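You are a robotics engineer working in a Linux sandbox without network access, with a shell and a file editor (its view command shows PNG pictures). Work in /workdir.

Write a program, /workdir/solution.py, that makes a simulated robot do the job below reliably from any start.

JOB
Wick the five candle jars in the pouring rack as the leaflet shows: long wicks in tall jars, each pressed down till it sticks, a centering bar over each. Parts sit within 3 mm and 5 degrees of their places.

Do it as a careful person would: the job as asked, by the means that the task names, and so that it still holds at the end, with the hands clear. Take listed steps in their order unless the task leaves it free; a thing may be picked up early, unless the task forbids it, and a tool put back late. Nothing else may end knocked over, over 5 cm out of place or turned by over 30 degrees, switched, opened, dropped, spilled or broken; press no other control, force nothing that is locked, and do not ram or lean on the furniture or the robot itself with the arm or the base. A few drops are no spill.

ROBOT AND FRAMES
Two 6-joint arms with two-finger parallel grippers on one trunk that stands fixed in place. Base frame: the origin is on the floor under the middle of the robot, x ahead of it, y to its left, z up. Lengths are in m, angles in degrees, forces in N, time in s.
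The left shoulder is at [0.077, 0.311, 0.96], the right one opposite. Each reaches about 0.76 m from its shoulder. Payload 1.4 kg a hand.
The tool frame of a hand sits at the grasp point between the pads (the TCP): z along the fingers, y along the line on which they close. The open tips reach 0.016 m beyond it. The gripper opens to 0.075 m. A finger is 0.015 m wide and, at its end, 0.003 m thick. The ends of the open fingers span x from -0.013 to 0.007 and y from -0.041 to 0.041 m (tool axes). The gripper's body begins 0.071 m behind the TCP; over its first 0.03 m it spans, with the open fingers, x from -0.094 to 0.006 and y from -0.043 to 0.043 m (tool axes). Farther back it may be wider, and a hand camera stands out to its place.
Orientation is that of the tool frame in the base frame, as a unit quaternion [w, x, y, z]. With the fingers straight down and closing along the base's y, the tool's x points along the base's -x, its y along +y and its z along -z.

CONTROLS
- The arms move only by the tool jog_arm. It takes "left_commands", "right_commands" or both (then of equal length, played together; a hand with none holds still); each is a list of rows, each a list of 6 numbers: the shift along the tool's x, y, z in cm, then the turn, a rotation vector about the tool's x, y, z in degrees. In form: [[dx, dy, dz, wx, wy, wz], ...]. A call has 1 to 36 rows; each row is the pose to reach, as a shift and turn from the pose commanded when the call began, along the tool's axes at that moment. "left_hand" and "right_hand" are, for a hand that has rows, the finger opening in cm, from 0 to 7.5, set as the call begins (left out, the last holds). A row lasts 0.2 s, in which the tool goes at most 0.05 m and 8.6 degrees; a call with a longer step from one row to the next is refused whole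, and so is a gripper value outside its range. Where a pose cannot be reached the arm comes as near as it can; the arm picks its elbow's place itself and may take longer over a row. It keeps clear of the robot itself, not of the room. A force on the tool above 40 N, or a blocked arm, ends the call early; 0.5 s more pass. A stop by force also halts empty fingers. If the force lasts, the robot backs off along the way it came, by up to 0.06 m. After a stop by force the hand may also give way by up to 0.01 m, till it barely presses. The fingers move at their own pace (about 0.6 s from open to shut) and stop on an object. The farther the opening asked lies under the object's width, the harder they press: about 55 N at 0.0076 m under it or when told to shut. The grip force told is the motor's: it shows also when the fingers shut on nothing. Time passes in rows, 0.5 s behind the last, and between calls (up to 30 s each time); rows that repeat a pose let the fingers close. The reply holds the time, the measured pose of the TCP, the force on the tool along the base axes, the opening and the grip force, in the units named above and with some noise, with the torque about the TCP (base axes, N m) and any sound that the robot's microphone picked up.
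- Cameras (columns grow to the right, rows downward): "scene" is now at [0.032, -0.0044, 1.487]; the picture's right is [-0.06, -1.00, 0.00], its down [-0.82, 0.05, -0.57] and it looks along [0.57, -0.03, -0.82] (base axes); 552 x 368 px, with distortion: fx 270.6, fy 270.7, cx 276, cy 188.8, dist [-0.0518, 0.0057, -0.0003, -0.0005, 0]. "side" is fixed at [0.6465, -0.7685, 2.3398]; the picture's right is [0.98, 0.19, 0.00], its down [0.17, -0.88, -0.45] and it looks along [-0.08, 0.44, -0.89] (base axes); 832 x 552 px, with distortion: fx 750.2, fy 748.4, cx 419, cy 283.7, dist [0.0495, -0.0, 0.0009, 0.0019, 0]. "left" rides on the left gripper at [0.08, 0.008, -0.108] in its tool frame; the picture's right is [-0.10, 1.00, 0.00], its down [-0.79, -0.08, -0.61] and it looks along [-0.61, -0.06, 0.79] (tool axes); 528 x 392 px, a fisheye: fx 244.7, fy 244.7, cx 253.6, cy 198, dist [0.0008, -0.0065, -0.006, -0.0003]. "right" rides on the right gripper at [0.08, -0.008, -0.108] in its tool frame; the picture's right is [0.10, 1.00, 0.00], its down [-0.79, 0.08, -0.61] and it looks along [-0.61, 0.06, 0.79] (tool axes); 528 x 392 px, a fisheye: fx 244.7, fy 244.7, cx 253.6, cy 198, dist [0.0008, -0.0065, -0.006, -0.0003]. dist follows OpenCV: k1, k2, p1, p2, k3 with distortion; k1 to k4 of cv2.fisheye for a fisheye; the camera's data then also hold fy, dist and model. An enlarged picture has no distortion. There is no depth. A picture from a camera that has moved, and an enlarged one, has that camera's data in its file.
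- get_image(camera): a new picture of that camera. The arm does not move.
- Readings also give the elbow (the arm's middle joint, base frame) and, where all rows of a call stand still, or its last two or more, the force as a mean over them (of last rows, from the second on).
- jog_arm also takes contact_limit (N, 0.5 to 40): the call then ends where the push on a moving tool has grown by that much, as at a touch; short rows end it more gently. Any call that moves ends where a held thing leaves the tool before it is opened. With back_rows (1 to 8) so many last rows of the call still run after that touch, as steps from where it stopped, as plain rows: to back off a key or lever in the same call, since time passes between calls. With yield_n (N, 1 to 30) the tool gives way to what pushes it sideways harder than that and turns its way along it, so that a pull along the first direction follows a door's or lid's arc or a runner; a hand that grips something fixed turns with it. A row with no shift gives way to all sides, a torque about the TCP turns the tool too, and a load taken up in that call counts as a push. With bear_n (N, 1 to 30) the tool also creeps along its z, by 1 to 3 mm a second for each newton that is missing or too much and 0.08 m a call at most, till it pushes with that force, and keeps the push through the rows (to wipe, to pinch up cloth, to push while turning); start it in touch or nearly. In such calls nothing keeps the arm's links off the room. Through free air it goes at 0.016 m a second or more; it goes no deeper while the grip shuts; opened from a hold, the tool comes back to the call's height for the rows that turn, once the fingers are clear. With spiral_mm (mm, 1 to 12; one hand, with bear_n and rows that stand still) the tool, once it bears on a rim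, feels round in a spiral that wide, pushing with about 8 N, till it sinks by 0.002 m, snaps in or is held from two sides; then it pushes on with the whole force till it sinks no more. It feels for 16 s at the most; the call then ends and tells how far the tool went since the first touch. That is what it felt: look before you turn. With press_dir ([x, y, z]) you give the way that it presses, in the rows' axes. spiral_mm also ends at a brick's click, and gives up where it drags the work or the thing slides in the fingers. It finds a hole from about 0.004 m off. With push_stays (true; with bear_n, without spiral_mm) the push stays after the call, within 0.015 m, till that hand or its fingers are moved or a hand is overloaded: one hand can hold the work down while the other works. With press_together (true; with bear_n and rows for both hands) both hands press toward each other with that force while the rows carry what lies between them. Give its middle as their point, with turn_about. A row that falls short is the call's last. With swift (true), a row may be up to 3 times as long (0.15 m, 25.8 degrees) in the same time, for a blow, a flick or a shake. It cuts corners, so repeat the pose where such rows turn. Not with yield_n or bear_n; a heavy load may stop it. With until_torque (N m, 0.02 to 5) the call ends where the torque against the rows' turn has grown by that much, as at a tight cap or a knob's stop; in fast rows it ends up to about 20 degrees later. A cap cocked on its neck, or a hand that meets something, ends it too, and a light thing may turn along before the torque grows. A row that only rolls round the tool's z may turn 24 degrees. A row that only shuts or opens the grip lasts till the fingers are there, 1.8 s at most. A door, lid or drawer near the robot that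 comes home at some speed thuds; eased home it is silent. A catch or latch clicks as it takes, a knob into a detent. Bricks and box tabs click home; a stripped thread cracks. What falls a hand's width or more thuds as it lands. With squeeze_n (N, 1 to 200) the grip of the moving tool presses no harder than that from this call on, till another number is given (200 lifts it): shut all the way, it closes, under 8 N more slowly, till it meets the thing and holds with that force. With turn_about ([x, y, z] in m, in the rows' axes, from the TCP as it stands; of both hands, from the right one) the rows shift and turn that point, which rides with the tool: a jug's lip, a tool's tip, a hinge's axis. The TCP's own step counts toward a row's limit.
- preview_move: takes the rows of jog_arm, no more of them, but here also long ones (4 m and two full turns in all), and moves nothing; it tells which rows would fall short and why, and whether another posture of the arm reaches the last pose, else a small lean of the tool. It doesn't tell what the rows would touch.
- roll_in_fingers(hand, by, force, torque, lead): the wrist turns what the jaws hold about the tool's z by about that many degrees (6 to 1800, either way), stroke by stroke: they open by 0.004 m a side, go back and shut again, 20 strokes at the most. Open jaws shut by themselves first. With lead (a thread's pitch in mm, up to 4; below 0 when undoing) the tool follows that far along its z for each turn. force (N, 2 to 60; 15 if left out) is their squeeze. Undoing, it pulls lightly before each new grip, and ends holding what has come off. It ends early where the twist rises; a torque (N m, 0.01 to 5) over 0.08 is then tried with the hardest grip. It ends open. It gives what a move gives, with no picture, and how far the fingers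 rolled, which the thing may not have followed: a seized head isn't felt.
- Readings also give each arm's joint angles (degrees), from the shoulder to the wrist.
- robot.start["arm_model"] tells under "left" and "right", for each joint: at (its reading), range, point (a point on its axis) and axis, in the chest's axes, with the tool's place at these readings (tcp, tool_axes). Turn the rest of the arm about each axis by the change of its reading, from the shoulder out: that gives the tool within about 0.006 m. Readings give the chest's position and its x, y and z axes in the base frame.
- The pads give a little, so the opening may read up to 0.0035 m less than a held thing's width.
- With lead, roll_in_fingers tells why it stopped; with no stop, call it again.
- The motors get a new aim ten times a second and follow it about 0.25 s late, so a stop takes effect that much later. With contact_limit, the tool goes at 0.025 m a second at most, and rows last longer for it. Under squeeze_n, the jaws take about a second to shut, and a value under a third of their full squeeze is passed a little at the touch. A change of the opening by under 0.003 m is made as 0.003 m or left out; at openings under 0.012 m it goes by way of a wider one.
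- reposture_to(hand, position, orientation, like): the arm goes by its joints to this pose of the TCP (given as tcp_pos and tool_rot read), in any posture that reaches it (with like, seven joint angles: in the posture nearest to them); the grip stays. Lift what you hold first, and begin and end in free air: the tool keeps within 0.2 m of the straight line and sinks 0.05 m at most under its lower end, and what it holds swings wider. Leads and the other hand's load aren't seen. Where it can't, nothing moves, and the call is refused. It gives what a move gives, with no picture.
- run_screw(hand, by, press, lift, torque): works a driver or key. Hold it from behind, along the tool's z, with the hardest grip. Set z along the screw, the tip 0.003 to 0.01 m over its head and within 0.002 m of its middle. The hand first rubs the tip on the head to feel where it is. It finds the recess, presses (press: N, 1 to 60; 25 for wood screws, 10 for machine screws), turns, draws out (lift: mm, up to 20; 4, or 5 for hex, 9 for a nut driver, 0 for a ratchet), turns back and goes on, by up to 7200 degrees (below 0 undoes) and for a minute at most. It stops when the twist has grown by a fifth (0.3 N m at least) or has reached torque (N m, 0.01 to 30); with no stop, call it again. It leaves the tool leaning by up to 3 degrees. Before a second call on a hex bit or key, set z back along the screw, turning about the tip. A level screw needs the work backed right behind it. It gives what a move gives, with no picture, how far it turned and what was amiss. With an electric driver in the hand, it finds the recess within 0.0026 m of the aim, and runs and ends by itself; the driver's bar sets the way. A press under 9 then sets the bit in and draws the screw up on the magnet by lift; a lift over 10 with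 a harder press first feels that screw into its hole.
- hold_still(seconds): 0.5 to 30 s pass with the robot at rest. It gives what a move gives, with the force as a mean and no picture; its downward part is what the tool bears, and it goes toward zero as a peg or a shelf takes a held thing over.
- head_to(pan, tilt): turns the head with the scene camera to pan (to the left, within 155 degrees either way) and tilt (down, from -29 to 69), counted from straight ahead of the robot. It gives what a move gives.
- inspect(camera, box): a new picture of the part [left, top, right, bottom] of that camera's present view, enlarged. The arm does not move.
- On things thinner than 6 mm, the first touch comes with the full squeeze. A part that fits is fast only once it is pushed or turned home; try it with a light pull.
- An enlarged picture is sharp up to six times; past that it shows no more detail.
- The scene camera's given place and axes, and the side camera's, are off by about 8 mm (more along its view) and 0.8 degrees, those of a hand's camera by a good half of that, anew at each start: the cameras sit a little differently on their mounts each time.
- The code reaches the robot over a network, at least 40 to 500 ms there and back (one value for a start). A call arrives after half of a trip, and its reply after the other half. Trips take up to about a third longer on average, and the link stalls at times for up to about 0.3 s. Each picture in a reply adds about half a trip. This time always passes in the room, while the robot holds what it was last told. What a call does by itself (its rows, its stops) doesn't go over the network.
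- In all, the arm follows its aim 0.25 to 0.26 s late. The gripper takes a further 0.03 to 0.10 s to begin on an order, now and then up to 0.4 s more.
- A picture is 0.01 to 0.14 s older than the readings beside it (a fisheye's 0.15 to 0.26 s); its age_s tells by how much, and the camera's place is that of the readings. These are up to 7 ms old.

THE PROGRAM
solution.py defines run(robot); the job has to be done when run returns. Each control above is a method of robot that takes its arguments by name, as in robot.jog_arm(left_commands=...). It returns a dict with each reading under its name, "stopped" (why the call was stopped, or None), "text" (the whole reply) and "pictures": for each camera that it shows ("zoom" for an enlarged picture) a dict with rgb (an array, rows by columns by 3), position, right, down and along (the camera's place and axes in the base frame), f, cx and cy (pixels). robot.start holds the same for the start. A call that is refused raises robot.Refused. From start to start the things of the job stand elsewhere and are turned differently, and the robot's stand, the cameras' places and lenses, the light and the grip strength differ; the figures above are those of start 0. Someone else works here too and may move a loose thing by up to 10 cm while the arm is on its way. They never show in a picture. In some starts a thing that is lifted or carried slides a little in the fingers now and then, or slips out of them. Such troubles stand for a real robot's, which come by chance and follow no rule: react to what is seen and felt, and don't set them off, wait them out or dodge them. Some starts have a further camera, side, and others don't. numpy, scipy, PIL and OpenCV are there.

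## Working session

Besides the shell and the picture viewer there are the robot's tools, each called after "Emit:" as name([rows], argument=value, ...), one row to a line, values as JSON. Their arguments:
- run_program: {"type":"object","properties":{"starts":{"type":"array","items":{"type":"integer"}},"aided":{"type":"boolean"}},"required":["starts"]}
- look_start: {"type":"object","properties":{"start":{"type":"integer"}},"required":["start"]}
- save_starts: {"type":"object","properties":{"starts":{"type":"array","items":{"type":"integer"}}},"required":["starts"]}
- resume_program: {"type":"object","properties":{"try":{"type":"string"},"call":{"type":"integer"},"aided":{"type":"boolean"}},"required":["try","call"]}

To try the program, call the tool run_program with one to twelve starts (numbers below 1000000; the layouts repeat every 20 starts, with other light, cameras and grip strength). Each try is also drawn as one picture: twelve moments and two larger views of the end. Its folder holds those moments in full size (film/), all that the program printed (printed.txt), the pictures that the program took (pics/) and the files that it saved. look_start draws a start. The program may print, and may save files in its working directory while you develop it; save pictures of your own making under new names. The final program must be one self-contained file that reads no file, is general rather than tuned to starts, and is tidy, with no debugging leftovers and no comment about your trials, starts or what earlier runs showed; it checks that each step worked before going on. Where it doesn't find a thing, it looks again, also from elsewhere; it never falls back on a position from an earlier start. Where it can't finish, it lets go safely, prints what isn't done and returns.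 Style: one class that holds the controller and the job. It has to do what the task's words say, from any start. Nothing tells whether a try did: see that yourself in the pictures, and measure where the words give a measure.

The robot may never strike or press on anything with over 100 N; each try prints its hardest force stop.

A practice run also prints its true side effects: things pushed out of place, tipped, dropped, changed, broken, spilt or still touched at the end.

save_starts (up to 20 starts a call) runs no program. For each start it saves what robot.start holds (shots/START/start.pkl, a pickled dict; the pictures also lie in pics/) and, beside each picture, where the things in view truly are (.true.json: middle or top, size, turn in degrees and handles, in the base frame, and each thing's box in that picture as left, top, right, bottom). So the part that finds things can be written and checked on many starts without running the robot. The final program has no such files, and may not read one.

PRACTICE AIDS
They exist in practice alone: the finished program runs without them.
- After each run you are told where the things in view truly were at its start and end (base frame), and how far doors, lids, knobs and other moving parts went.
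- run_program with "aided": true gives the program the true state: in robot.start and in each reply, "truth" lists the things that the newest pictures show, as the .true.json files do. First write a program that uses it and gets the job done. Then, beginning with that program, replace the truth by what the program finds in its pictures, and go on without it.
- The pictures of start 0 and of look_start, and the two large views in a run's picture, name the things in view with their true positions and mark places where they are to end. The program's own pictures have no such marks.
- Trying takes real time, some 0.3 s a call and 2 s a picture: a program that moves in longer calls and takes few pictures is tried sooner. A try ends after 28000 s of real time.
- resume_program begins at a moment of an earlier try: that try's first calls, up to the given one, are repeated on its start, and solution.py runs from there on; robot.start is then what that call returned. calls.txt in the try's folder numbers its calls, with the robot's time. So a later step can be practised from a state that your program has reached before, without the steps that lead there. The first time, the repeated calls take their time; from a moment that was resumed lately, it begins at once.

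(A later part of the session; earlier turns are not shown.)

Emit:
run_program(starts=[642,905,918,936,943,964,971,994,1010,1033,1048,1062])

```text
start 642: the program ran to its end; ended at 1711 s after 1014 calls; force stops 0; side effects: none; picture: runs/021_start642/film.png
truly, at the start (base frame, m): pouring rack middle [0.495, -0.08, 0.76], turned -90.0 degrees; short candle jar middle [0.634, 0.22, 0.77], turned -124.0 degrees; centering bar middle [0.554, -0.425, 0.757], turned -42.0 degrees; tall candle jar middle [0.281, 0.247, 0.783], turned 139.0 degrees; centering bar middle [0.472, -0.356, 0.757], turned -143.0 degrees; short candle jar middle [0.466, 0.193, 0.774], turned -106.0 degrees; centering bar middle [0.404, -0.434, 0.757], turned -160.0 degrees; tall candle jar middle [0.279, 0.02, 0.783], turned -77.0 degrees; centering bar middle [0.393, -0.353, 0.756], turned 115.0 degrees; short candle jar middle [0.453, 0.337, 0.763], turned 115.0 degrees; centering bar middle [0.319, -0.27, 0.756], turned 61.0 degrees; short wick middle [0.355, 0.07, 0.787], turned -90.0 degrees; long wick middle [0.355, -0.095, 0.796], turned -90.0 degrees; short wick middle [0.355, 0.015, 0.787], turned -90.0 degrees; long wick middle [0.355, -0.15, 0.796], turned -90.0 degrees; short wick middle [0.355, -0.04, 0.787], turned -90.0 degrees
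truly, at the end (base frame, m): pouring rack middle [0.496, -0.081, 0.76], turned -90.0 degrees; short candle jar middle [0.497, 0.075, 0.782], turned -139.0 degrees; centering bar middle [0.496, -0.002, 0.826], turned 0.0 degrees; tall candle jar middle [0.496, -0.002, 0.791], turned -166.0 degrees; centering bar middle [0.497, 0.075, 0.808], turned 0.0 degrees; short candle jar middle [0.495, -0.237, 0.782], turned 171.0 degrees; centering bar middle [0.496, -0.158, 0.826], turned 0.0 degrees; tall candle jar middle [0.496, -0.159, 0.791], turned -100.0 degrees; centering bar middle [0.495, -0.08, 0.808], turned -180.0 degrees; short candle jar middle [0.495, -0.081, 0.782], turned 118.0 degrees; centering bar middle [0.495, -0.237, 0.808], turned 0.0 degrees; short wick middle [0.495, -0.081, 0.8], turned -125.0 degrees; long wick middle [0.496, -0.159, 0.809], turned -76.0 degrees; short wick middle [0.497, 0.075, 0.8], turned 125.0 degrees; long wick middle [0.496, -0.002, 0.809], turned -3.0 degrees; short wick middle [0.495, -0.237, 0.8], turned -140.0 degrees
the short jar is in place at ring 1
the short jar is in place at ring 3
the short jar is in place at ring 5
the tall jar is in place at ring 2
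the tall jar is in place at ring 4
the short wick is in place at ring 1
the short wick is in place at ring 3
the short wick is in place at ring 5
the tall wick is in place at ring 2
the tall wick is in place at ring 4
the bar is in place at ring 1
the bar is in place at ring 3
the bar is in place at ring 5
the bar is in place at ring 2
the bar is not where it was
the bar is in place at ring 4
All five jars are wicked and have their bars.

start 905: the program ran to its end; ended at 1690 s after 1010 calls; force stops 0; side effects: none; picture: runs/021_start905/film.png
truly, at the start (base frame, m): pouring rack middle [0.595, 0.07, 0.76], turned -90.0 degrees; short candle jar middle [0.373, 0.433, 0.773], turned -95.0 degrees; centering bar middle [0.643, -0.198, 0.757], turned -38.0 degrees; tall candle jar middle [0.489, 0.38, 0.783], turned -36.0 degrees; centering bar middle [0.597, -0.262, 0.757], turned -34.0 degrees; short candle jar middle [0.645, 0.329, 0.775], turned -54.0 degrees; centering bar middle [0.412, -0.203, 0.756], turned -92.0 degrees; tall candle jar middle [0.354, 0.196, 0.779], turned 109.0 degrees; centering bar middle [0.51, -0.25, 0.757], turned 84.0 degrees; short candle jar middle [0.518, 0.476, 0.763], turned 155.0 degrees; centering bar middle [0.511, -0.135, 0.757], turned -105.0 degrees; short wick middle [0.455, 0.22, 0.787], turned -90.0 degrees; long wick middle [0.455, 0.055, 0.796], turned -90.0 degrees; short wick middle [0.455, 0.165, 0.787], turned -90.0 degrees; long wick middle [0.455, 0.0, 0.796], turned -90.0 degrees; short wick middle [0.455, 0.11, 0.787], turned -90.0 degrees
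truly, at the end (base frame, m): pouring rack middle [0.596, 0.07, 0.76], turned -90.0 degrees; short candle jar middle [0.595, -0.086, 0.782], turned -146.0 degrees; centering bar middle [0.595, -0.007, 0.826], turned 0.0 degrees; tall candle jar middle [0.596, 0.149, 0.791], turned -19.0 degrees; centering bar middle [0.597, 0.149, 0.826], turned 0.0 degrees; short candle jar middle [0.597, 0.226, 0.782], turned -71.0 degrees; centering bar middle [0.597, 0.071, 0.808], turned 0.0 degrees; tall candle jar middle [0.595, -0.008, 0.791], turned 27.0 degrees; centering bar middle [0.598, 0.227, 0.808], turned 180.0 degrees; short candle jar middle [0.596, 0.07, 0.782], turned 178.0 degrees; centering bar middle [0.595, -0.085, 0.808], turned 180.0 degrees; short wick middle [0.596, 0.07, 0.8], turned 175.0 degrees; long wick middle [0.596, 0.149, 0.809], turned 12.0 degrees; short wick middle [0.597, 0.226, 0.8], turned -130.0 degrees; long wick middle [0.595, -0.008, 0.809], turned -23.0 degrees; short wick middle [0.595, -0.086, 0.8], turned -95.0 degrees
the short jar is in place at ring 1
the short jar is in place at ring 3
the short jar is in place at ring 5
the tall jar is in place at ring 2
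the tall jar is not where it was
the tall jar is in place at ring 4
the short wick is in place at ring 1
the short wick is in place at ring 3
the short wick is in place at ring 5
the tall wick is in place at ring 2
the tall wick is in place at ring 4
the bar is in place at ring 1
the bar is in place at ring 3
the bar is in place at ring 5
the bar is in place at ring 2
the bar is in place at ring 4
All five jars are wicked and have their bars.

start 918: the program ran to its end; ended at 1680 s after 987 calls; force stops 0; side effects: none; picture: runs/021_start918/film.png
truly, at the start (base frame, m): pouring rack middle [0.545, -0.08, 0.76], turned -90.0 degrees; short candle jar middle [0.679, 0.265, 0.77], turned -85.0 degrees; centering bar middle [0.351, -0.385, 0.756], turned 127.0 degrees; tall candle jar middle [0.362, 0.285, 0.783], turned -93.0 degrees; centering bar middle [0.557, -0.33, 0.757], turned 103.0 degrees; short candle jar middle [0.328, 0.154, 0.774], turned -126.0 degrees; centering bar middle [0.545, -0.405, 0.757], turned 38.0 degrees; tall candle jar middle [0.431, 0.174, 0.783], turned -90.0 degrees; centering bar middle [0.427, -0.417, 0.756], turned -62.0 degrees; short candle jar middle [0.444, 0.352, 0.763], turned -73.0 degrees; centering bar middle [0.317, -0.306, 0.752], turned -121.0 degrees; short wick middle [0.405, 0.07, 0.787], turned -90.0 degrees; long wick middle [0.405, -0.095, 0.796], turned -90.0 degrees; short wick middle [0.405, 0.015, 0.787], turned -90.0 degrees; long wick middle [0.405, -0.15, 0.796], turned -90.0 degrees; short wick middle [0.405, -0.04, 0.787], turned -90.0 degrees
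truly, at the end (base frame, m): pouring rack middle [0.545, -0.08, 0.76], turned -90.0 degrees; short candle jar middle [0.546, 0.076, 0.782], turned -101.0 degrees; centering bar middle [0.545, 0.075, 0.808], turned 0.0 degrees; tall candle jar middle [0.545, -0.003, 0.791], turned 137.0 degrees; centering bar middle [0.546, -0.002, 0.826], turned 0.0 degrees; short candle jar middle [0.543, -0.237, 0.782], turned -176.0 degrees; centering bar middle [0.544, -0.157, 0.826], turned -1.0 degrees; tall candle jar middle [0.544, -0.158, 0.791], turned -177.0 degrees; centering bar middle [0.544, -0.08, 0.808], turned 180.0 degrees; short candle jar middle [0.544, -0.08, 0.782], turned -86.0 degrees; centering bar middle [0.543, -0.236, 0.808], turned -180.0 degrees; short wick middle [0.546, 0.076, 0.8], turned 15.0 degrees; long wick middle [0.545, -0.003, 0.809], turned -175.0 degrees; short wick middle [0.543, -0.237, 0.8], turned -131.0 degrees; long wick middle [0.544, -0.158, 0.809], turned 60.0 degrees; short wick middle [0.544, -0.08, 0.8], turned -161.0 degrees
the short jar is in place at ring 1
the short jar is in place at ring 3
the short jar is in place at ring 5
the tall jar is in place at ring 2
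the tall jar is in place at ring 4
the short wick is in place at ring 1
the short wick is in place at ring 3
the short wick is in place at ring 5
the tall wick is in place at ring 2
the tall wick is in place at ring 4
the bar is in place at ring 1
the bar is in place at ring 3
the bar is in place at ring 5
the bar is in place at ring 2
the right hand doesn't get to its place
the bar is in place at ring 4
All five jars are wicked and have their bars.

start 936: the program ran to its end; ended at 1476 s after 934 calls; force stops 0; side effects: none; picture: runs/021_start936/film.png
truly, at the start (base frame, m): pouring rack middle [0.595, 0.02, 0.76], turned -90.0 degrees; short candle jar middle [0.658, 0.415, 0.77], turned -57.0 degrees; centering bar middle [0.663, -0.223, 0.757], turned 37.0 degrees; tall candle jar middle [0.468, 0.35, 0.783], turned 170.0 degrees; centering bar middle [0.42, -0.299, 0.756], turned -89.0 degrees; short candle jar middle [0.681, 0.029, 0.775], turned 125.0 degrees; centering bar middle [0.625, -0.303, 0.757], turned 21.0 degrees; tall candle jar middle [0.482, 0.269, 0.783], turned -139.0 degrees; centering bar middle [0.554, -0.237, 0.757], turned -122.0 degrees; short candle jar middle [0.46, 0.438, 0.763], turned 47.0 degrees; centering bar middle [0.414, -0.021, 0.756], turned 71.0 degrees; short wick middle [0.455, 0.17, 0.787], turned -90.0 degrees; long wick middle [0.455, 0.005, 0.796], turned -90.0 degrees; short wick middle [0.455, 0.115, 0.787], turned -90.0 degrees; long wick middle [0.455, -0.05, 0.796], turned -90.0 degrees; short wick middle [0.455, 0.06, 0.787], turned -90.0 degrees
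truly, at the end (base frame, m): pouring rack middle [0.594, 0.019, 0.76], turned -90.0 degrees; short candle jar middle [0.593, -0.137, 0.782], turned -164.0 degrees; centering bar middle [0.595, 0.098, 0.826], turned -1.0 degrees; tall candle jar middle [0.595, 0.098, 0.791], turned -102.0 degrees; centering bar middle [0.593, -0.136, 0.808], turned 0.0 degrees; short candle jar middle [0.595, 0.176, 0.782], turned 126.0 degrees; centering bar middle [0.594, -0.058, 0.826], turned 0.0 degrees; tall candle jar middle [0.593, -0.059, 0.791], turned -130.0 degrees; centering bar middle [0.596, 0.177, 0.808], turned 180.0 degrees; short candle jar middle [0.594, 0.02, 0.782], turned 67.0 degrees; centering bar middle [0.595, 0.02, 0.808], turned 180.0 degrees; short wick middle [0.594, 0.02, 0.8], turned -150.0 degrees; long wick middle [0.594, 0.098, 0.809], turned 5.0 degrees; short wick middle [0.595, 0.176, 0.8], turned 14.0 degrees; long wick middle [0.593, -0.059, 0.809], turned -11.0 degrees; short wick middle [0.593, -0.137, 0.8], turned -64.0 degrees
the short jar is in place at ring 1
the short jar is in place at ring 3
the short jar is in place at ring 5
the tall jar is in place at ring 2
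the tall jar is in place at ring 4
the short wick is in place at ring 1
the short wick is in place at ring 3
the short wick is in place at ring 5
the tall wick is in place at ring 2
the tall wick is in place at ring 4
the bar is in place at ring 1
the bar is in place at ring 3
the bar is in place at ring 5
the bar is in place at ring 2
the bar is in place at ring 4
All five jars are wicked and have their bars.

start 943: the program ran to its end; ended at 1582 s after 987 calls; force stops 0; side effects: none; picture: runs/021_start943/film.png
truly, at the start (base frame, m): pouring rack middle [0.534, 0.04, 0.761], turned 85.0 degrees; short candle jar middle [0.556, 0.496, 0.763], turned 56.0 degrees; centering bar middle [0.415, -0.176, 0.757], turned -47.0 degrees; tall candle jar middle [0.567, 0.416, 0.784], turned 178.0 degrees; centering bar middle [0.297, -0.24, 0.756], turned 123.0 degrees; short candle jar middle [0.286, 0.217, 0.774], turned -152.0 degrees; centering bar middle [0.41, -0.281, 0.757], turned -151.0 degrees; tall candle jar middle [0.406, 0.316, 0.783], turned -127.0 degrees; centering bar middle [0.519, -0.236, 0.757], turned 113.0 degrees; short candle jar middle [0.331, 0.475, 0.763], turned 25.0 degrees; centering bar middle [0.324, -0.131, 0.756], turned 48.0 degrees; short wick middle [0.355, 0.22, 0.787], turned -90.0 degrees; long wick middle [0.355, 0.055, 0.796], turned -90.0 degrees; short wick middle [0.355, 0.165, 0.787], turned -90.0 degrees; long wick middle [0.355, 0.0, 0.796], turned -90.0 degrees; short wick middle [0.355, 0.11, 0.787], turned -90.0 degrees
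truly, at the end (base frame, m): pouring rack middle [0.535, 0.039, 0.761], turned 85.0 degrees; short candle jar middle [0.549, 0.194, 0.783], turned 152.0 degrees; centering bar middle [0.535, 0.039, 0.808], turned -5.0 degrees; tall candle jar middle [0.542, 0.117, 0.792], turned 143.0 degrees; centering bar middle [0.543, 0.117, 0.826], turned 175.0 degrees; short candle jar middle [0.535, 0.04, 0.783], turned -167.0 degrees; centering bar middle [0.549, 0.194, 0.808], turned -5.0 degrees; tall candle jar middle [0.528, -0.038, 0.792], turned 155.0 degrees; centering bar middle [0.528, -0.037, 0.826], turned 175.0 degrees; short candle jar middle [0.52, -0.116, 0.782], turned -89.0 degrees; centering bar middle [0.52, -0.117, 0.808], turned 175.0 degrees; short wick middle [0.535, 0.04, 0.801], turned -37.0 degrees; long wick middle [0.542, 0.117, 0.81], turned 91.0 degrees; short wick middle [0.549, 0.194, 0.801], turned 21.0 degrees; long wick middle [0.528, -0.038, 0.81], turned -40.0 degrees; short wick middle [0.52, -0.116, 0.801], turned -120.0 degrees
the short jar is in place at ring 1
the short jar is in place at ring 3
the short jar is in place at ring 5
the tall jar is in place at ring 2
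the tall jar is in place at ring 4
the short wick is in place at ring 1
the short wick is in place at ring 3
the short wick is in place at ring 5
the tall wick is in place at ring 2
the tall wick is in place at ring 4
the bar is in place at ring 1
the bar is in place at ring 3
the bar is in place at ring 5
the bar is in place at ring 2
the bar is in place at ring 4
All five jars are wicked and have their bars.

start 964: the program ran to its end; ended at 1475 s after 874 calls; force stops 0; side effects: none; picture: runs/021_start964/film.png
truly, at the start (base frame, m): pouring rack middle [0.495, 0.07, 0.76], turned -90.0 degrees; short candle jar middle [0.586, 0.467, 0.77], turned 34.0 degrees; centering bar middle [0.497, -0.259, 0.757], turned -18.0 degrees; tall candle jar middle [0.256, 0.424, 0.779], turned -128.0 degrees; centering bar middle [0.493, -0.184, 0.757], turned -115.0 degrees; short candle jar middle [0.511, 0.348, 0.774], turned -91.0 degrees; centering bar middle [0.414, -0.256, 0.757], turned -172.0 degrees; tall candle jar middle [0.286, 0.202, 0.783], turned -10.0 degrees; centering bar middle [0.361, -0.176, 0.756], turned -84.0 degrees; short candle jar middle [0.371, 0.435, 0.774], turned 6.0 degrees; centering bar middle [0.27, 0.071, 0.752], turned 115.0 degrees; short wick middle [0.355, 0.22, 0.787], turned -90.0 degrees; long wick middle [0.355, 0.055, 0.796], turned -90.0 degrees; short wick middle [0.355, 0.165, 0.787], turned -90.0 degrees; long wick middle [0.355, 0.0, 0.796], turned -90.0 degrees; short wick middle [0.355, 0.11, 0.787], turned -90.0 degrees
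truly, at the end (base frame, m): pouring rack middle [0.495, 0.07, 0.76], turned -90.0 degrees; short candle jar middle [0.494, 0.226, 0.782], turned 31.0 degrees; centering bar middle [0.495, -0.007, 0.826], turned 0.0 degrees; tall candle jar middle [0.494, -0.008, 0.791], turned -54.0 degrees; centering bar middle [0.493, 0.226, 0.808], turned -180.0 degrees; short candle jar middle [0.495, -0.086, 0.782], turned -122.0 degrees; centering bar middle [0.493, 0.148, 0.826], turned -180.0 degrees; tall candle jar middle [0.494, 0.148, 0.791], turned -174.0 degrees; centering bar middle [0.496, -0.087, 0.808], turned 180.0 degrees; short candle jar middle [0.494, 0.07, 0.782], turned 123.0 degrees; centering bar middle [0.493, 0.07, 0.808], turned -179.0 degrees; short wick middle [0.494, 0.07, 0.8], turned 65.0 degrees; long wick middle [0.494, 0.148, 0.809], turned 78.0 degrees; short wick middle [0.494, 0.226, 0.8], turned 50.0 degrees; long wick middle [0.494, -0.008, 0.809], turned -148.0 degrees; short wick middle [0.495, -0.086, 0.8], turned -117.0 degrees
the short jar is in place at ring 1
the short jar is in place at ring 3
the short jar is in place at ring 5
the tall jar is in place at ring 2
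the tall jar is in place at ring 4
the short wick is in place at ring 1
the short wick is in place at ring 3
the short wick is in place at ring 5
the tall wick is in place at ring 2
the tall wick is in place at ring 4
the bar is in place at ring 1
the bar is in place at ring 3
the bar is in place at ring 5
the bar is in place at ring 2
the bar is in place at ring 4
All five jars are wicked and have their bars.

start 971: the program ran to its end; ended at 1625 s after 970 calls; force stops 0; side effects: none; picture: runs/021_start971/film.png
truly, at the start (base frame, m): pouring rack middle [0.491, 0.02, 0.761], turned -99.0 degrees; short candle jar middle [0.518, 0.383, 0.775], turned 70.0 degrees; centering bar middle [0.533, -0.237, 0.757], turned -43.0 degrees; tall candle jar middle [0.356, 0.317, 0.783], turned -90.0 degrees; centering bar middle [0.435, -0.27, 0.757], turned -90.0 degrees; short candle jar middle [0.49, 0.265, 0.775], turned -90.0 degrees; centering bar middle [0.374, -0.28, 0.757], turned -135.0 degrees; tall candle jar middle [0.247, 0.176, 0.783], turned -141.0 degrees; centering bar middle [0.274, -0.282, 0.756], turned -147.0 degrees; short candle jar middle [0.294, 0.381, 0.774], turned -90.0 degrees; centering bar middle [0.354, -0.199, 0.757], turned -81.0 degrees; short wick middle [0.305, 0.17, 0.787], turned -90.0 degrees; long wick middle [0.305, 0.005, 0.796], turned -90.0 degrees; short wick middle [0.305, 0.115, 0.787], turned -90.0 degrees; long wick middle [0.305, -0.05, 0.796], turned -90.0 degrees; short wick middle [0.305, 0.06, 0.787], turned -90.0 degrees
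truly, at the end (base frame, m): pouring rack middle [0.491, 0.02, 0.761], turned -99.0 degrees; short candle jar middle [0.515, 0.175, 0.783], turned 56.0 degrees; centering bar middle [0.503, 0.098, 0.826], turned 171.0 degrees; tall candle jar middle [0.478, -0.057, 0.792], turned -116.0 degrees; centering bar middle [0.464, -0.134, 0.808], turned -9.0 degrees; short candle jar middle [0.465, -0.134, 0.782], turned -86.0 degrees; centering bar middle [0.516, 0.175, 0.808], turned 170.0 degrees; tall candle jar middle [0.503, 0.098, 0.792], turned -36.0 degrees; centering bar middle [0.477, -0.056, 0.826], turned -10.0 degrees; short candle jar middle [0.49, 0.021, 0.783], turned 81.0 degrees; centering bar middle [0.489, 0.021, 0.808], turned -9.0 degrees; short wick middle [0.49, 0.021, 0.801], turned -88.0 degrees; long wick middle [0.503, 0.098, 0.81], turned 2.0 degrees; short wick middle [0.515, 0.175, 0.801], turned -166.0 degrees; long wick middle [0.478, -0.057, 0.81], turned 104.0 degrees; short wick middle [0.465, -0.134, 0.801], turned -148.0 degrees
the short jar is in place at ring 1
the short jar is in place at ring 3
the short jar is in place at ring 5
the tall jar is in place at ring 2
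the tall jar is in place at ring 4
the short wick is in place at ring 1
the short wick is in place at ring 3
the short wick is in place at ring 5
the tall wick is in place at ring 2
the tall wick is in place at ring 4
the bar is in place at ring 1
the bar is in place at ring 3
the bar is in place at ring 5
the bar is in place at ring 2
the bar is in place at ring 4
All five jars are wicked and have their bars.

start 994: the program ran to its end; ended at 1766 s after 928 calls; force stops 0; side effects: none; picture: runs/021_start994/film.png
truly, at the start (base frame, m): pouring rack middle [0.513, 0.001, 0.76], turned 73.0 degrees; short candle jar middle [0.394, 0.449, 0.763], turned 92.0 degrees; centering bar middle [0.559, -0.244, 0.757], turned -88.0 degrees; tall candle jar middle [0.489, 0.452, 0.772], turned 41.0 degrees; centering bar middle [0.441, -0.301, 0.757], turned -170.0 degrees; short candle jar middle [0.292, 0.118, 0.774], turned -157.0 degrees; centering bar middle [0.299, -0.334, 0.756], turned -15.0 degrees; tall candle jar middle [0.554, 0.29, 0.784], turned 156.0 degrees; centering bar middle [0.581, -0.313, 0.757], turned -150.0 degrees; short candle jar middle [0.417, 0.372, 0.774], turned -104.0 degrees; centering bar middle [0.279, -0.253, 0.753], turned -148.0 degrees; short wick middle [0.355, 0.17, 0.787], turned -90.0 degrees; long wick middle [0.355, 0.005, 0.796], turned -90.0 degrees; short wick middle [0.355, 0.115, 0.787], turned -90.0 degrees; long wick middle [0.355, -0.05, 0.796], turned -90.0 degrees; short wick middle [0.355, 0.06, 0.787], turned -90.0 degrees
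truly, at the end (base frame, m): pouring rack middle [0.514, 0.0, 0.76], turned 73.0 degrees; short candle jar middle [0.513, 0.0, 0.782], turned 160.0 degrees; centering bar middle [0.559, 0.15, 0.808], turned -17.0 degrees; tall candle jar middle [0.536, 0.075, 0.792], turned 0.0 degrees; centering bar middle [0.468, -0.148, 0.808], turned 163.0 degrees; short candle jar middle [0.468, -0.149, 0.782], turned 158.0 degrees; centering bar middle [0.49, -0.074, 0.826], turned -17.0 degrees; tall candle jar middle [0.49, -0.074, 0.791], turned 122.0 degrees; centering bar middle [0.537, 0.075, 0.826], turned 163.0 degrees; short candle jar middle [0.558, 0.149, 0.783], turned 12.0 degrees; centering bar middle [0.514, 0.0, 0.808], turned -17.0 degrees; short wick middle [0.558, 0.149, 0.801], turned 32.0 degrees; long wick middle [0.49, -0.074, 0.809], turned -101.0 degrees; short wick middle [0.513, 0.0, 0.801], turned -171.0 degrees; long wick middle [0.536, 0.075, 0.81], turned 13.0 degrees; short wick middle [0.468, -0.149, 0.8], turned -110.0 degrees
the short jar is in place at ring 1
the short jar is in place at ring 3
the short jar is in place at ring 5
the tall jar is in place at ring 2
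the tall jar is in place at ring 4
the short wick is in place at ring 1
the short wick is in place at ring 3
the short wick is in place at ring 5
the tall wick is in place at ring 2
the tall wick is in place at ring 4
the bar is in place at ring 1
the bar is not where it was
the bar is in place at ring 3
the bar is in place at ring 5
the bar is in place at ring 2
the bar is in place at ring 4
All five jars are wicked and have their bars.

start 1010: the program ran to its end; ended at 1891 s after 902 calls; force stops 0; side effects: none; picture: runs/021_start1010/film.png
truly, at the start (base frame, m): pouring rack middle [0.445, -0.03, 0.76], turned -90.0 degrees; short candle jar middle [0.52, 0.273, 0.775], turned -4.0 degrees; centering bar middle [0.509, -0.351, 0.757], turned 116.0 degrees; tall candle jar middle [0.454, 0.374, 0.778], turned 43.0 degrees; centering bar middle [0.46, -0.268, 0.757], turned -135.0 degrees; short candle jar middle [0.208, 0.188, 0.77], turned -103.0 degrees; centering bar middle [0.37, -0.32, 0.757], turned -90.0 degrees; tall candle jar middle [0.247, 0.068, 0.783], turned 81.0 degrees; centering bar middle [0.263, -0.326, 0.756], turned -163.0 degrees; short candle jar middle [0.236, 0.347, 0.774], turned -15.0 degrees; centering bar middle [0.378, 0.12, 0.757], turned 79.0 degrees; short wick middle [0.305, 0.12, 0.787], turned -90.0 degrees; long wick middle [0.305, -0.045, 0.796], turned -90.0 degrees; short wick middle [0.305, 0.065, 0.787], turned -90.0 degrees; long wick middle [0.305, -0.1, 0.796], turned -90.0 degrees; short wick middle [0.305, 0.01, 0.787], turned -90.0 degrees
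truly, at the end (base frame, m): pouring rack middle [0.446, -0.03, 0.76], turned -90.0 degrees; short candle jar middle [0.445, -0.187, 0.782], turned -32.0 degrees; centering bar middle [0.446, 0.127, 0.808], turned 179.0 degrees; tall candle jar middle [0.445, -0.109, 0.791], turned -91.0 degrees; centering bar middle [0.444, -0.108, 0.826], turned 0.0 degrees; short candle jar middle [0.446, 0.126, 0.782], turned -34.0 degrees; centering bar middle [0.445, -0.186, 0.808], turned 180.0 degrees; tall candle jar middle [0.446, 0.048, 0.791], turned -32.0 degrees; centering bar middle [0.445, 0.049, 0.826], turned 0.0 degrees; short candle jar middle [0.445, -0.03, 0.782], turned -88.0 degrees; centering bar middle [0.444, -0.031, 0.808], turned 0.0 degrees; short wick middle [0.446, 0.126, 0.8], turned -74.0 degrees; long wick middle [0.445, -0.109, 0.809], turned -118.0 degrees; short wick middle [0.445, -0.187, 0.8], turned 44.0 degrees; long wick middle [0.446, 0.048, 0.809], turned 145.0 degrees; short wick middle [0.445, -0.03, 0.8], turned 56.0 degrees
the short jar is in place at ring 1
the short jar is in place at ring 3
the short jar is in place at ring 5
the tall jar is in place at ring 2
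the tall jar is in place at ring 4
the short wick is in place at ring 1
the short wick is in place at ring 3
the short wick is in place at ring 5
the tall wick is in place at ring 2
the tall wick is in place at ring 4
the bar is in place at ring 1
the bar is in place at ring 3
the bar is in place at ring 5
the bar is in place at ring 2
the bar is in place at ring 4
All five jars are wicked and have their bars.

start 1033: the program ran to its end; ended at 1766 s after 903 calls; force stops 0; side effects: none; picture: runs/021_start1033/film.png
truly, at the start (base frame, m): pouring rack middle [0.445, 0.02, 0.76], turned -90.0 degrees; short candle jar middle [0.395, 0.391, 0.774], turned 93.0 degrees; centering bar middle [0.483, -0.255, 0.757], turned -99.0 degrees; tall candle jar middle [0.283, 0.449, 0.772], turned -90.0 degrees; centering bar middle [0.381, -0.322, 0.757], turned 20.0 degrees; short candle jar middle [0.415, 0.284, 0.774], turned -25.0 degrees; centering bar middle [0.373, -0.223, 0.757], turned 146.0 degrees; tall candle jar middle [0.239, 0.136, 0.783], turned 87.0 degrees; centering bar middle [0.292, -0.331, 0.756], turned 24.0 degrees; short candle jar middle [0.503, 0.426, 0.769], turned 88.0 degrees; centering bar middle [0.221, -0.27, 0.753], turned -66.0 degrees; short wick middle [0.305, 0.17, 0.787], turned -90.0 degrees; long wick middle [0.305, 0.005, 0.796], turned -90.0 degrees; short wick middle [0.305, 0.115, 0.787], turned -90.0 degrees; long wick middle [0.305, -0.05, 0.796], turned -90.0 degrees; short wick middle [0.305, 0.06, 0.787], turned -90.0 degrees
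truly, at the end (base frame, m): pouring rack middle [0.445, 0.02, 0.76], turned -90.0 degrees; short candle jar middle [0.444, 0.021, 0.782], turned -145.0 degrees; centering bar middle [0.444, 0.021, 0.808], turned 0.0 degrees; tall candle jar middle [0.444, -0.058, 0.791], turned -72.0 degrees; centering bar middle [0.444, -0.057, 0.826], turned 180.0 degrees; short candle jar middle [0.444, 0.177, 0.782], turned -171.0 degrees; centering bar middle [0.444, -0.135, 0.808], turned -180.0 degrees; tall candle jar middle [0.444, 0.099, 0.791], turned 165.0 degrees; centering bar middle [0.445, 0.178, 0.808], turned 0.0 degrees; short candle jar middle [0.445, -0.135, 0.782], turned -46.0 degrees; centering bar middle [0.444, 0.1, 0.826], turned -1.0 degrees; short wick middle [0.444, 0.021, 0.8], turned -101.0 degrees; long wick middle [0.444, -0.058, 0.809], turned 123.0 degrees; short wick middle [0.444, 0.177, 0.8], turned -33.0 degrees; long wick middle [0.444, 0.099, 0.809], turned 133.0 degrees; short wick middle [0.445, -0.135, 0.8], turned -94.0 degrees
the short jar is in place at ring 1
the short jar is in place at ring 3
the short jar is in place at ring 5
the tall jar is in place at ring 2
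the tall jar is in place at ring 4
the short wick is in place at ring 1
the short wick is in place at ring 3
the short wick is in place at ring 5
the tall wick is in place at ring 2
the tall wick is in place at ring 4
the bar is in place at ring 1
the bar is in place at ring 3
the bar is in place at ring 5
the bar is in place at ring 2
the bar is in place at ring 4
All five jars are wicked and have their bars.

start 1048: the program ran to its end; ended at 2160 s after 1105 calls; force stops 0; side effects: none; picture: runs/021_start1048/film.png
truly, at the start (base frame, m): pouring rack middle [0.595, 0.02, 0.76], turned -90.0 degrees; short candle jar middle [0.392, 0.377, 0.774], turned -54.0 degrees; centering bar middle [0.676, -0.292, 0.757], turned 38.0 degrees; tall candle jar middle [0.479, 0.364, 0.783], turned -166.0 degrees; centering bar middle [0.623, -0.248, 0.757], turned 93.0 degrees; short candle jar middle [0.657, 0.289, 0.775], turned -114.0 degrees; centering bar middle [0.473, -0.306, 0.756], turned 113.0 degrees; tall candle jar middle [0.402, 0.021, 0.783], turned -162.0 degrees; centering bar middle [0.4, -0.262, 0.756], turned -93.0 degrees; short candle jar middle [0.612, 0.425, 0.769], turned -87.0 degrees; centering bar middle [0.409, -0.129, 0.756], turned -73.0 degrees; short wick middle [0.455, 0.17, 0.787], turned -90.0 degrees; long wick middle [0.455, 0.005, 0.796], turned -90.0 degrees; short wick middle [0.455, 0.115, 0.787], turned -90.0 degrees; long wick middle [0.455, -0.05, 0.796], turned -90.0 degrees; short wick middle [0.455, 0.06, 0.787], turned -90.0 degrees
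truly, at the end (base frame, m): pouring rack middle [0.596, 0.02, 0.76], turned -90.0 degrees; short candle jar middle [0.596, 0.02, 0.782], turned -4.0 degrees; centering bar middle [0.595, -0.058, 0.826], turned 0.0 degrees; tall candle jar middle [0.595, 0.098, 0.791], turned 176.0 degrees; centering bar middle [0.596, 0.098, 0.826], turned 180.0 degrees; short candle jar middle [0.595, 0.176, 0.782], turned -131.0 degrees; centering bar middle [0.595, -0.136, 0.808], turned -180.0 degrees; tall candle jar middle [0.595, -0.058, 0.791], turned -84.0 degrees; centering bar middle [0.596, 0.176, 0.808], turned 0.0 degrees; short candle jar middle [0.595, -0.137, 0.782], turned 154.0 degrees; centering bar middle [0.596, 0.021, 0.808], turned 0.0 degrees; short wick middle [0.595, 0.02, 0.8], turned -20.0 degrees; long wick middle [0.595, -0.058, 0.809], turned -146.0 degrees; short wick middle [0.595, 0.176, 0.8], turned -175.0 degrees; long wick middle [0.595, 0.098, 0.809], turned -7.0 degrees; short wick middle [0.595, -0.137, 0.8], turned -153.0 degrees
the short jar is in place at ring 1
the short jar is in place at ring 3
the short jar is in place at ring 5
the tall jar is in place at ring 2
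the tall jar is in place at ring 4
the short wick is in place at ring 1
the short wick is in place at ring 3
the short wick is in place at ring 5
the tall wick is in place at ring 2
the tall wick is in place at ring 4
the bar is in place at ring 1
the bar is in place at ring 3
the bar is not where it was
the bar is in place at ring 5
the bar is in place at ring 2
the bar is in place at ring 4
All five jars are wicked and have their bars.

start 1062: the program ran to its end; ended at 1409 s after 892 calls; force stops 0; side effects: none; picture: runs/021_start1062/film.png
truly, at the start (base frame, m): pouring rack middle [0.495, -0.08, 0.76], turned -90.0 degrees; short candle jar middle [0.634, 0.22, 0.77], turned -124.0 degrees; centering bar middle [0.554, -0.425, 0.757], turned -42.0 degrees; tall candle jar middle [0.281, 0.247, 0.783], turned 139.0 degrees; centering bar middle [0.472, -0.356, 0.757], turned -143.0 degrees; short candle jar middle [0.466, 0.193, 0.774], turned -106.0 degrees; centering bar middle [0.404, -0.434, 0.757], turned -160.0 degrees; tall candle jar middle [0.279, 0.02, 0.783], turned -77.0 degrees; centering bar middle [0.393, -0.353, 0.756], turned 115.0 degrees; short candle jar middle [0.453, 0.337, 0.763], turned 115.0 degrees; centering bar middle [0.319, -0.27, 0.756], turned 61.0 degrees; short wick middle [0.355, 0.07, 0.787], turned -90.0 degrees; long wick middle [0.355, -0.095, 0.796], turned -90.0 degrees; short wick middle [0.355, 0.015, 0.787], turned -90.0 degrees; long wick middle [0.355, -0.15, 0.796], turned -90.0 degrees; short wick middle [0.355, -0.04, 0.787], turned -90.0 degrees
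truly, at the end (base frame, m): pouring rack middle [0.495, -0.081, 0.76], turned -90.0 degrees; short candle jar middle [0.495, 0.076, 0.782], turned -137.0 degrees; centering bar middle [0.495, -0.002, 0.826], turned 0.0 degrees; tall candle jar middle [0.495, -0.003, 0.791], turned 24.0 degrees; centering bar middle [0.496, 0.076, 0.808], turned -180.0 degrees; short candle jar middle [0.496, -0.237, 0.782], turned 177.0 degrees; centering bar middle [0.494, -0.159, 0.826], turned 0.0 degrees; tall candle jar middle [0.495, -0.159, 0.791], turned -120.0 degrees; centering bar middle [0.495, -0.081, 0.808], turned 180.0 degrees; short candle jar middle [0.496, -0.081, 0.782], turned 138.0 degrees; centering bar middle [0.497, -0.237, 0.808], turned 0.0 degrees; short wick middle [0.495, 0.076, 0.8], turned 115.0 degrees; long wick middle [0.495, -0.159, 0.809], turned -16.0 degrees; short wick middle [0.495, -0.081, 0.8], turned -115.0 degrees; long wick middle [0.495, -0.003, 0.809], turned 41.0 degrees; short wick middle [0.496, -0.237, 0.8], turned -62.0 degrees
the short jar is in place at ring 1
the short jar is in place at ring 3
the short jar is in place at ring 5
the tall jar is in place at ring 2
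the tall jar is in place at ring 4
the short wick is in place at ring 1
the short wick is in place at ring 3
the short wick is in place at ring 5
the tall wick is in place at ring 2
the tall wick is in place at ring 4
the bar is in place at ring 1
the bar is in place at ring 3
the bar is in place at ring 5
the bar is in place at ring 2
the bar is in place at ring 4
All five jars are wicked and have their bars.
```

```bash
cd /workdir; for r in runs/021_*; do n=$(sed '/^FILL/q' $r/out.txt | grep -c 'SEARCH_PATCH'); f=$(sed '/^FILL/q' $r/out.txt | grep -c 'FORGET'); l=$(sed -n '/CHECKPOINT survey/,/^FILL/p' $r/out.txt | grep -m1 'SEARCH_PATCH' | grep -o "\['.*'\]"); v=$(sed '/^FILL/q' $r/out.txt | grep -c 'VERIFY');  c=$(grep -c 'CHANGED' $r/out.txt); echo $r patches $n $l forget $f verify $v changed $c entered $(sed '/^FILL/q' $r/out.txt | grep -c ENTER) $(grep '^END' $r/out.txt | cut -c1-90); done; grep -h -E 'CHANGED' runs/021_*/out.txt | cut -c1-150; for s in 642 905 994 1048; do echo == $s; grep -B8 -A40 'not where it was' runs/021_start$s/out.txt | grep -E '^(FILL|  PLAN|    ENTER|  LOSE)' | cut -c1-110; done
```

```text
runs/021_start1010 patches 8 forget 0 verify 3 changed 0 entered 15 END {} [3457s t1891 calls 902] {'jog_arm': 2086, 'inspect': 458} cpu 308
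runs/021_start1033 patches 8 forget 1 verify 1 changed 0 entered 16 END {} [3411s t1765 calls 903] {'jog_arm': 2029, 'inspect': 440} cpu 314
runs/021_start1048 patches 38 ['short jar', 'tall wick'] forget 5 verify 7 changed 0 entered 20 END {('bar', 4): 1} [3903s t2160 calls 1105] {'jog_arm': 1979, 'inspect': 684} cpu 590
runs/021_start1062 patches 8 forget 0 verify 1 changed 0 entered 15 END {} [2897s t1409 calls 892] {'jog_arm': 1656, 'inspect': 345} cpu 278
runs/021_start642 patches 8 forget 0 verify 3 changed 0 entered 15 END {('bar', 3): 1} [3392s t1711 calls 1014] {'jog_arm': 2052, 'inspect': 387} cpu 326
runs/021_start905 patches 8 forget 0 verify 4 changed 0 entered 15 END {('jar', 3): 1} [3465s t1690 calls 1010] {'jog_arm': 2093, 'inspect': 395} cpu 369
runs/021_start918 patches 8 forget 0 verify 2 changed 1 entered 15 END {('bar', 3): 1} [3190s t1680 calls 987] {'jog_arm': 1873, 'inspect': 396} cpu 307
runs/021_start936 patches 8 forget 0 verify 1 changed 0 entered 15 END {} [2925s t1475 calls 934] {'jog_arm': 1709, 'inspect': 365} cpu 261
runs/021_start943 patches 16 ['short jar'] forget 1 verify 6 changed 0 entered 16 END {} [3248s t1582 calls 987] {'jog_arm': 1853, 'inspect': 410} cpu 351
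runs/021_start964 patches 8 forget 0 verify 3 changed 0 entered 15 END {} [3019s t1475 calls 874] {'jog_arm': 1720, 'inspect': 372} cpu 316
runs/021_start971 patches 13 ['short wick'] forget 1 verify 2 changed 0 entered 16 END {} [3205s t1625 calls 970] {'jog_arm': 1887, 'inspect': 374} cpu 330
runs/021_start994 patches 8 forget 0 verify 1 changed 0 entered 15 END {('bar', 2): 1} [3263s t1766 calls 928] {'jog_arm': 1956, 'inspect': 423} cpu 303
  CHANGED short wick (392.5 -141.8 750.0) t0.3 y30.3 -> tall wick (392.5 -141.8 750.0) t0.3 y30.3
== 642
  LOSE bar [3222s t1588]
    ENTER bar 0.80 (476.7 -395.8 750.1) t0.0 y138.0
FILL bar 3 [3242s t1596]
  PLAN right bar at (476.7 -395.8 750.1) t0.0 y138.0 cost 1.4 width 66 tool (472.5 -400.5 769.9) head48 lean-2
== 905
  LOSE tall jar [1694s t708]
    ENTER tall jar 0.79 (508.2 317.3 749.9) t0.1 y59.3
FILL jar 3 [1710s t719]
  PLAN left tall jar at (508.2 317.3 749.9) t0.1 y59.3 cost 0.3 width 50 tool (508.2 314.9 807.0) head89 lean2
== 994
  LOSE bar [2521s t1261]
    ENTER bar 0.81 (544.5 -175.4 750.0) t0.0 y92.0
FILL bar 2 [2542s t1268]
  PLAN right bar at (287.5 -255.0 747.4) t9.1 y32.2 cost 1.5 width 66 tool (281.4 -249.4 763.3) head-58 lean-3
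== 1048
  LOSE bar [3297s t1750]
    ENTER bar 0.77 (441.7 -259.5 750.1) t0.7 y72.6
FILL bar 4 [3316s t1758]
  PLAN right bar at (441.7 -259.5 750.1) t0.7 y72.6 cost 5.7 width 66 tool (439.6 -258.8 769.0) head-17 lean-1
```

```bash
cd /workdir; grep -B42 -A12 "^FAILURE.*get to its place" runs/021_start918/out.txt | cut -c1-175
```

```text
      bar: True q0.83/s3/v0.85 d (0.1 0.0 0.7) (-1.0 0.2 -0.0) now (532.0 -148.8 818.5) t0.9 y-0.0
    view 224 right f1107 grain 0.019 call 859
      tall jar: True q0.91/s0/v0.55 d (0.0 -0.0 0.0) (-0.0 -0.0 0.0) now (531.3 -149.1 757.8) t0.2 y164.7
      tall wick: True q0.89/s5/v0.49 d (0.0 -0.1 -0.0) (-0.1 -0.0 0.0) now (531.3 -149.1 762.9) t0.2 y179.8
      bar: True q0.86/s4/v0.90 d (-0.6 0.3 0.3) (-0.2 0.1 -0.2) now (531.3 -148.5 818.8) t1.1 y-0.2
  CHECK_WAY_UP bar [2898s t1468]
  SITS bar 1 True [1.05 1.14]
  SITS bar 1 True [1.05 1.14]
  REGISTER bar 1 [2898s t1468]
PRINT the bar is in place at ring 2
CHECKPOINT 859 call 859
FILL bar 3 [2898s t1468]
  PLAN right bar at (544.7 -322.0 750.2) t0.0 y103.8 cost 4.3 width 16 tool (546.4 -329.1 769.4) head104 lean-30 side-0  6s
  PICK  [2904s t1468]
    jog right n1 {'right_hand': np.float64(3.0)} t1477 at (530.0 -145.7 882.0) lag (-3.1 -0.2 0.2) (0.1 0.1 -0.1) F (-0.1 0.2 0.1) w 0.0295 
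  TRAVEL right (546.4 -329.1 814.4) head104 lean-30 side-0 [2908s t1477]
    jog right n2  t1479 at (528.1 -145.4 887.0) lag (-1.9 0.3 -2.5) (-0.1 0.1 -0.0) F (0.3 0.1 -0.8) w 0.0295 
    jog right n38  t1488 at (596.6 -335.9 889.8) lag (26.8 -3.1 9.9) (-1.0 -6.9 -0.0) F (-4.6 1.3 -2.2) w 0.0295 
    jog right n6  t1490 at (537.5 -329.4 817.5) lag (-8.9 -0.4 2.8) (-0.0 0.4 0.1) F (4.9 -1.7 -1.0) w 0.0295 
    view 225 right f1169 grain 0.014 call 865
      reconsider bar (544.7 -322.0 750.2) t0.0 y103.8 ['57/0.91', '21/0.58', '57/0.70', '23/0.61']
      bar: True q0.91/s4/v1.00 d (0.0 -0.1 -0.1) (-0.0 0.0 -0.1) now (544.7 -322.1 750.1) t0.1 y103.7
    jog right n3  t1492 at (524.7 -325.8 796.0) lag (-22.1 3.6 2.8) (0.7 4.1 0.3) F (-1.5 0.1 0.4) w 0.0295 
      err (-21.7 3.4 4.2) (0.7 4.0 0.3) push trim (0.0 0.0 0.0)
    jog right n1  t1493 at (533.0 -326.6 791.0) lag (-25.4 4.5 0.1) (0.8 5.0 0.2) F (-5.7 0.4 -0.8) w 0.0295 
      err (-13.4 2.5 -0.9) (0.4 3.0 0.1) push trim (11.7 -1.8 -2.0)
    jog right n1  t1494 at (535.7 -327.5 792.0) lag (-22.7 3.7 0.4) (0.6 4.3 0.1) F (-3.0 0.3 -0.5) w 0.0295 
      err (-10.7 1.6 0.1) (0.3 2.3 0.0) push trim (11.8 -2.0 -1.1)
    jog right n1  t1495 at (537.4 -327.4 791.7) lag (-21.0 3.7 -0.2) (0.6 4.1 0.1) F (-7.3 1.7 0.9) w 0.0295 
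      err (-9.0 1.7 -0.2) (0.3 2.1 -0.0) push trim (11.8 -1.9 -0.7)
    jog right n1  t1496 at (537.6 -327.7 791.9) lag (-20.8 3.5 -0.2) (0.6 4.1 0.0) F (-3.0 0.9 0.0) w 0.0295 
      err (-8.8 1.4 -0.0) (0.3 2.1 -0.0) push trim (11.8 -2.0 -0.4)
    jog right n1  t1497 at (537.6 -327.7 792.0) lag (-20.9 3.4 -0.3) (0.6 4.1 0.0) F (-3.2 0.9 0.4) w 0.0295 
      err (-8.8 1.4 0.1) (0.3 2.1 -0.0) push trim (11.8 -2.0 -0.3)
    jog right n1  t1498 at (534.9 -327.4 789.6) lag (-23.6 3.7 -2.9) (0.7 4.6 -0.0) F (1.2 -0.4 -0.6) w 0.0295 
      err (-11.5 1.7 -2.2) (0.4 2.6 -0.1) push trim (11.8 -1.9 -0.2)
    jog right n1  t1499 at (534.9 -327.4 789.6) lag (-23.6 3.6 -3.6) (0.7 4.6 -0.1) F (0.9 -0.4 0.5) w 0.0295 
      err (-11.5 1.7 -2.2) (0.4 2.6 -0.1) push trim (11.8 -1.9 0.5)
    jog right n1  t1500 at (534.8 -327.4 789.7) lag (-23.6 3.5 -4.0) (0.7 4.6 -0.1) F (-0.1 -1.4 -0.5) w 0.0295 
      err (-11.6 1.7 -2.1) (0.4 2.6 -0.1) push trim (11.8 -1.8 1.0)
    jog right n1  t1501 at (534.7 -327.4 789.8) lag (-23.7 3.6 -4.3) (0.6 4.8 -0.0) F (-0.2 0.4 -0.3) w 0.0295 
      err (-11.7 1.8 -2.1) (0.3 2.8 -0.0) push trim (11.8 -1.8 1.3)
FAILURE ('bar', 3) RuntimeError("the right hand doesn't get to its place") align:1236 < pick:1967 < fill:2238 < work:2338
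PRINT the right hand doesn't get to its place
CHECKPOINT 875 call 875
  BACK_OFF right [2927s t1501]
    jog right n4  t1502 at (572.4 -331.5 818.2) lag (2.0 1.0 -13.6) (-0.1 -1.3 0.1) F (-3.9 1.7 -2.6) w 0.0295 
      err (13.5 -0.8 -13.3) (-0.4 -3.2 0.1) push trim (11.8 -1.8 1.5)
FILL bar 3 [2928s t1502]
  PLAN right bar at (544.7 -322.1 750.1) t0.1 y103.7 cost 4.5 width 16 tool (544.2 -320.1 769.1) head-76 lean-0 side-0 stop (386.8 -0.1 750.0) t0.0 y45.0 6s
  PICK  [2934s t1502]
  TRAVEL right (544.2 -320.1 814.1) head-76 lean-0 side-0 [2934s t1502]
    jog right n33  t1515 at (511.5 -316.1 817.4) lag (-33.3 4.4 1.0) (1.2 6.9 0.1) F (0.9 -1.1 -0.3) w 0.0295 
    jog right n2  t1516 at (540.2 -320.7 820.6) lag (-4.1 -0.6 6.3) (0.2 0.5 -0.1) F (-1.1 0.6 0.4) w 0.0295 
    view 226 right f1207 grain 0.014 call 880
```

```bash
cd /workdir; sed '/^FILL/q' runs/021_start1048/out.txt | grep -E '^(FILL|PRINT|  LOSE|  VERIFY|  FORGET|  CHANGED|  SEARCH_PATCH|    ENTER|CHECKPOINT sur)|look_over' -B1 | grep -E 'view|FILL|PRINT|LOSE|VERIFY|FORGET|CHANGED|SEARCH_PATCH|ENTER|CHECKPOINT sur' | cut -c1-110 | sed "s/\['short jar', 'tall jar', 'short wick', 'tall wick', 'bar'\]/all/" | awk '/view/{v=$2" "$3;next}{print $0, "<"v">"}' | head -90
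```

```text
  SEARCH_PATCH (416.1 -203.7 750.0) all 0 [150s] <20 right>
    ENTER tall wick 0.77 (446.5 -54.4 750.0) t0.1 y-35.2 <22 right>
    ENTER bar 0.81 (390.1 -266.0 750.3) t0.9 y86.1 <23 right>
    ENTER bar 0.86 (400.0 -133.1 750.0) t0.0 y106.5 <24 right>
    ENTER bar 0.79 (463.4 -310.7 749.7) t0.9 y112.0 <25 right>
  SEARCH_PATCH (646.1 -201.7 750.0) all 0 [217s] <25 right>
    ENTER bar 0.52 (675.5 -302.9 738.9) t0.1 y37.8 <27 right>
    ENTER bar 0.80 (613.0 -253.6 750.7) t0.9 y92.9 <28 right>
  SEARCH_PATCH (644.1 18.3 750.0) all 0 [288s] <30 right>
  SEARCH_PATCH (414.1 16.3 750.0) all 0 [361s] <35 left>
    ENTER short wick 0.73 (446.7 110.9 750.1) t0.1 y-71.2 <37 left>
    ENTER short wick 0.73 (446.5 165.8 750.1) t0.1 y-78.7 <38 left>
    ENTER short wick 0.70 (447.0 56.0 749.9) t0.1 y-52.3 <39 left>
    ENTER tall jar 0.77 (393.1 17.2 750.1) t0.0 y-169.0 <40 left>
  SEARCH_PATCH (412.2 236.3 750.0) all 0 [443s] <40 left>
    ENTER short jar 0.73 (385.0 373.4 750.0) t0.0 y-140.4 <42 left>
    ENTER tall jar 0.77 (471.7 359.9 750.0) t0.1 y-177.2 <43 left>
  SEARCH_PATCH (642.2 238.3 750.0) all 0 [530s] <43 left>
    ENTER short jar 0.81 (650.0 284.2 750.0) t0.1 y31.3 <45 left>
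  SEARCH_PATCH (640.3 458.3 750.0) all 0 [613s] <47 left>
  SEARCH_PATCH (410.3 456.3 750.0) all 0 [700s] <52 left>
    ENTER short wick 0.52 (467.1 514.1 752.1) t8.7 y67.7 <55 left>
CHECKPOINT survey call 86 <55 left>
  VERIFY bar [768s t227] <55 left>
  VERIFY short wick [787s t245] <58 right>
  VERIFY short wick [799s t252] <60 left>
  FORGET short wick [821s t275] <63 left>
  SEARCH_PATCH (416.1 -203.7 750.0) ['short jar', 'tall wick'] 0 [821s] <63 left>
  SEARCH_PATCH (646.1 -201.7 750.0) ['short jar', 'tall wick'] 0 [832s] <64 right>
  SEARCH_PATCH (644.1 18.3 750.0) ['short jar', 'tall wick'] 0 [855s] <65 right>
  SEARCH_PATCH (414.1 16.3 750.0) ['short jar', 'tall wick'] 0 [881s] <71 left>
  SEARCH_PATCH (412.2 236.3 750.0) ['short jar', 'tall wick'] 0 [891s] <72 left>
  SEARCH_PATCH (642.2 238.3 750.0) ['short jar', 'tall wick'] 0 [921s] <77 left>
  SEARCH_PATCH (640.3 458.3 750.0) ['short jar', 'tall wick'] 0 [933s] <79 left>
  SEARCH_PATCH (410.3 456.3 750.0) ['short jar', 'tall wick'] 0 [951s] <82 left>
  SEARCH_PATCH (416.1 -203.7 750.0) ['short jar', 'tall wick'] 1 [973s] <85 left>
  SEARCH_PATCH (646.1 -201.7 750.0) ['short jar', 'tall wick'] 1 [1010s] <88 right>
  SEARCH_PATCH (644.1 18.3 750.0) ['short jar', 'tall wick'] 1 [1056s] <98 right>
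    ENTER tall wick 0.54 (731.9 144.9 752.9) t94.6 y-85.0 <103 left>
  VERIFY tall wick [1102s t418] <111 left>
  FORGET tall wick [1102s t418] <111 left>
  SEARCH_PATCH (414.1 16.3 750.0) ['short jar', 'tall wick'] 1 [1102s] <111 left>
    ENTER tall wick 0.79 (446.7 -0.3 749.9) t0.1 y-79.7 <118 left>
  SEARCH_PATCH (412.2 236.3 750.0) ['short jar'] 1 [1152s] <120 left>
  SEARCH_PATCH (642.2 238.3 750.0) ['short jar'] 1 [1171s] <124 left>
    ENTER short jar 0.54 (760.4 97.2 763.9) t91.6 y91.0 <126 left>
  VERIFY short jar [1192s t481] <127 left>
  FORGET short jar [1192s t481] <127 left>
  SEARCH_PATCH (640.3 458.3 750.0) ['short jar'] 1 [1192s] <127 left>
  SEARCH_PATCH (410.3 456.3 750.0) ['short jar'] 1 [1211s] <130 left>
  SEARCH_PATCH (416.1 -203.7 750.0) ['short jar'] 1 [1230s] <133 left>
  SEARCH_PATCH (646.1 -201.7 750.0) ['short jar'] 1 [1252s] <138 right>
  SEARCH_PATCH (644.1 18.3 750.0) ['short jar'] 1 [1277s] <143 right>
  SEARCH_PATCH (414.1 16.3 750.0) ['short jar'] 1 [1306s] <149 left>
  SEARCH_PATCH (412.2 236.3 750.0) ['short jar'] 1 [1315s] <150 left>
  SEARCH_PATCH (642.2 238.3 750.0) ['short jar'] 1 [1327s] <151 left>
  SEARCH_PATCH (640.3 458.3 750.0) ['short jar'] 1 [1353s] <155 left>
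  SEARCH_PATCH (410.3 456.3 750.0) ['short jar'] 1 [1369s] <159 left>
  SEARCH_PATCH (416.1 -203.7 750.0) ['short jar'] 2 [1379s] <160 left>
  SEARCH_PATCH (646.1 -201.7 750.0) ['short jar'] 2 [1413s] <164 right>
  SEARCH_PATCH (644.1 18.3 750.0) ['short jar'] 2 [1470s] <170 right>
    ENTER short jar 0.60 (759.1 96.9 764.5) t88.6 y-86.4 <172 left>
  VERIFY short jar [1524s t671] <177 left>
  FORGET short jar [1524s t671] <177 left>
  SEARCH_PATCH (414.1 16.3 750.0) ['short jar'] 2 [1524s] <177 left>
  SEARCH_PATCH (412.2 236.3 750.0) ['short jar'] 2 [1540s] <178 left>
  SEARCH_PATCH (642.2 238.3 750.0) ['short jar'] 2 [1573s] <179 left>
    ENTER short jar 0.77 (606.0 414.0 745.4) t14.8 y-90.3 <183 left>
    ENTER short jar 0.65 (758.4 132.2 765.8) t83.9 y79.1 <184 left>
  VERIFY short jar [1616s t733] <185 left>
  FORGET short jar [1616s t733] <185 left>
FILL jar 0 [1616s t733] <185 left>
```

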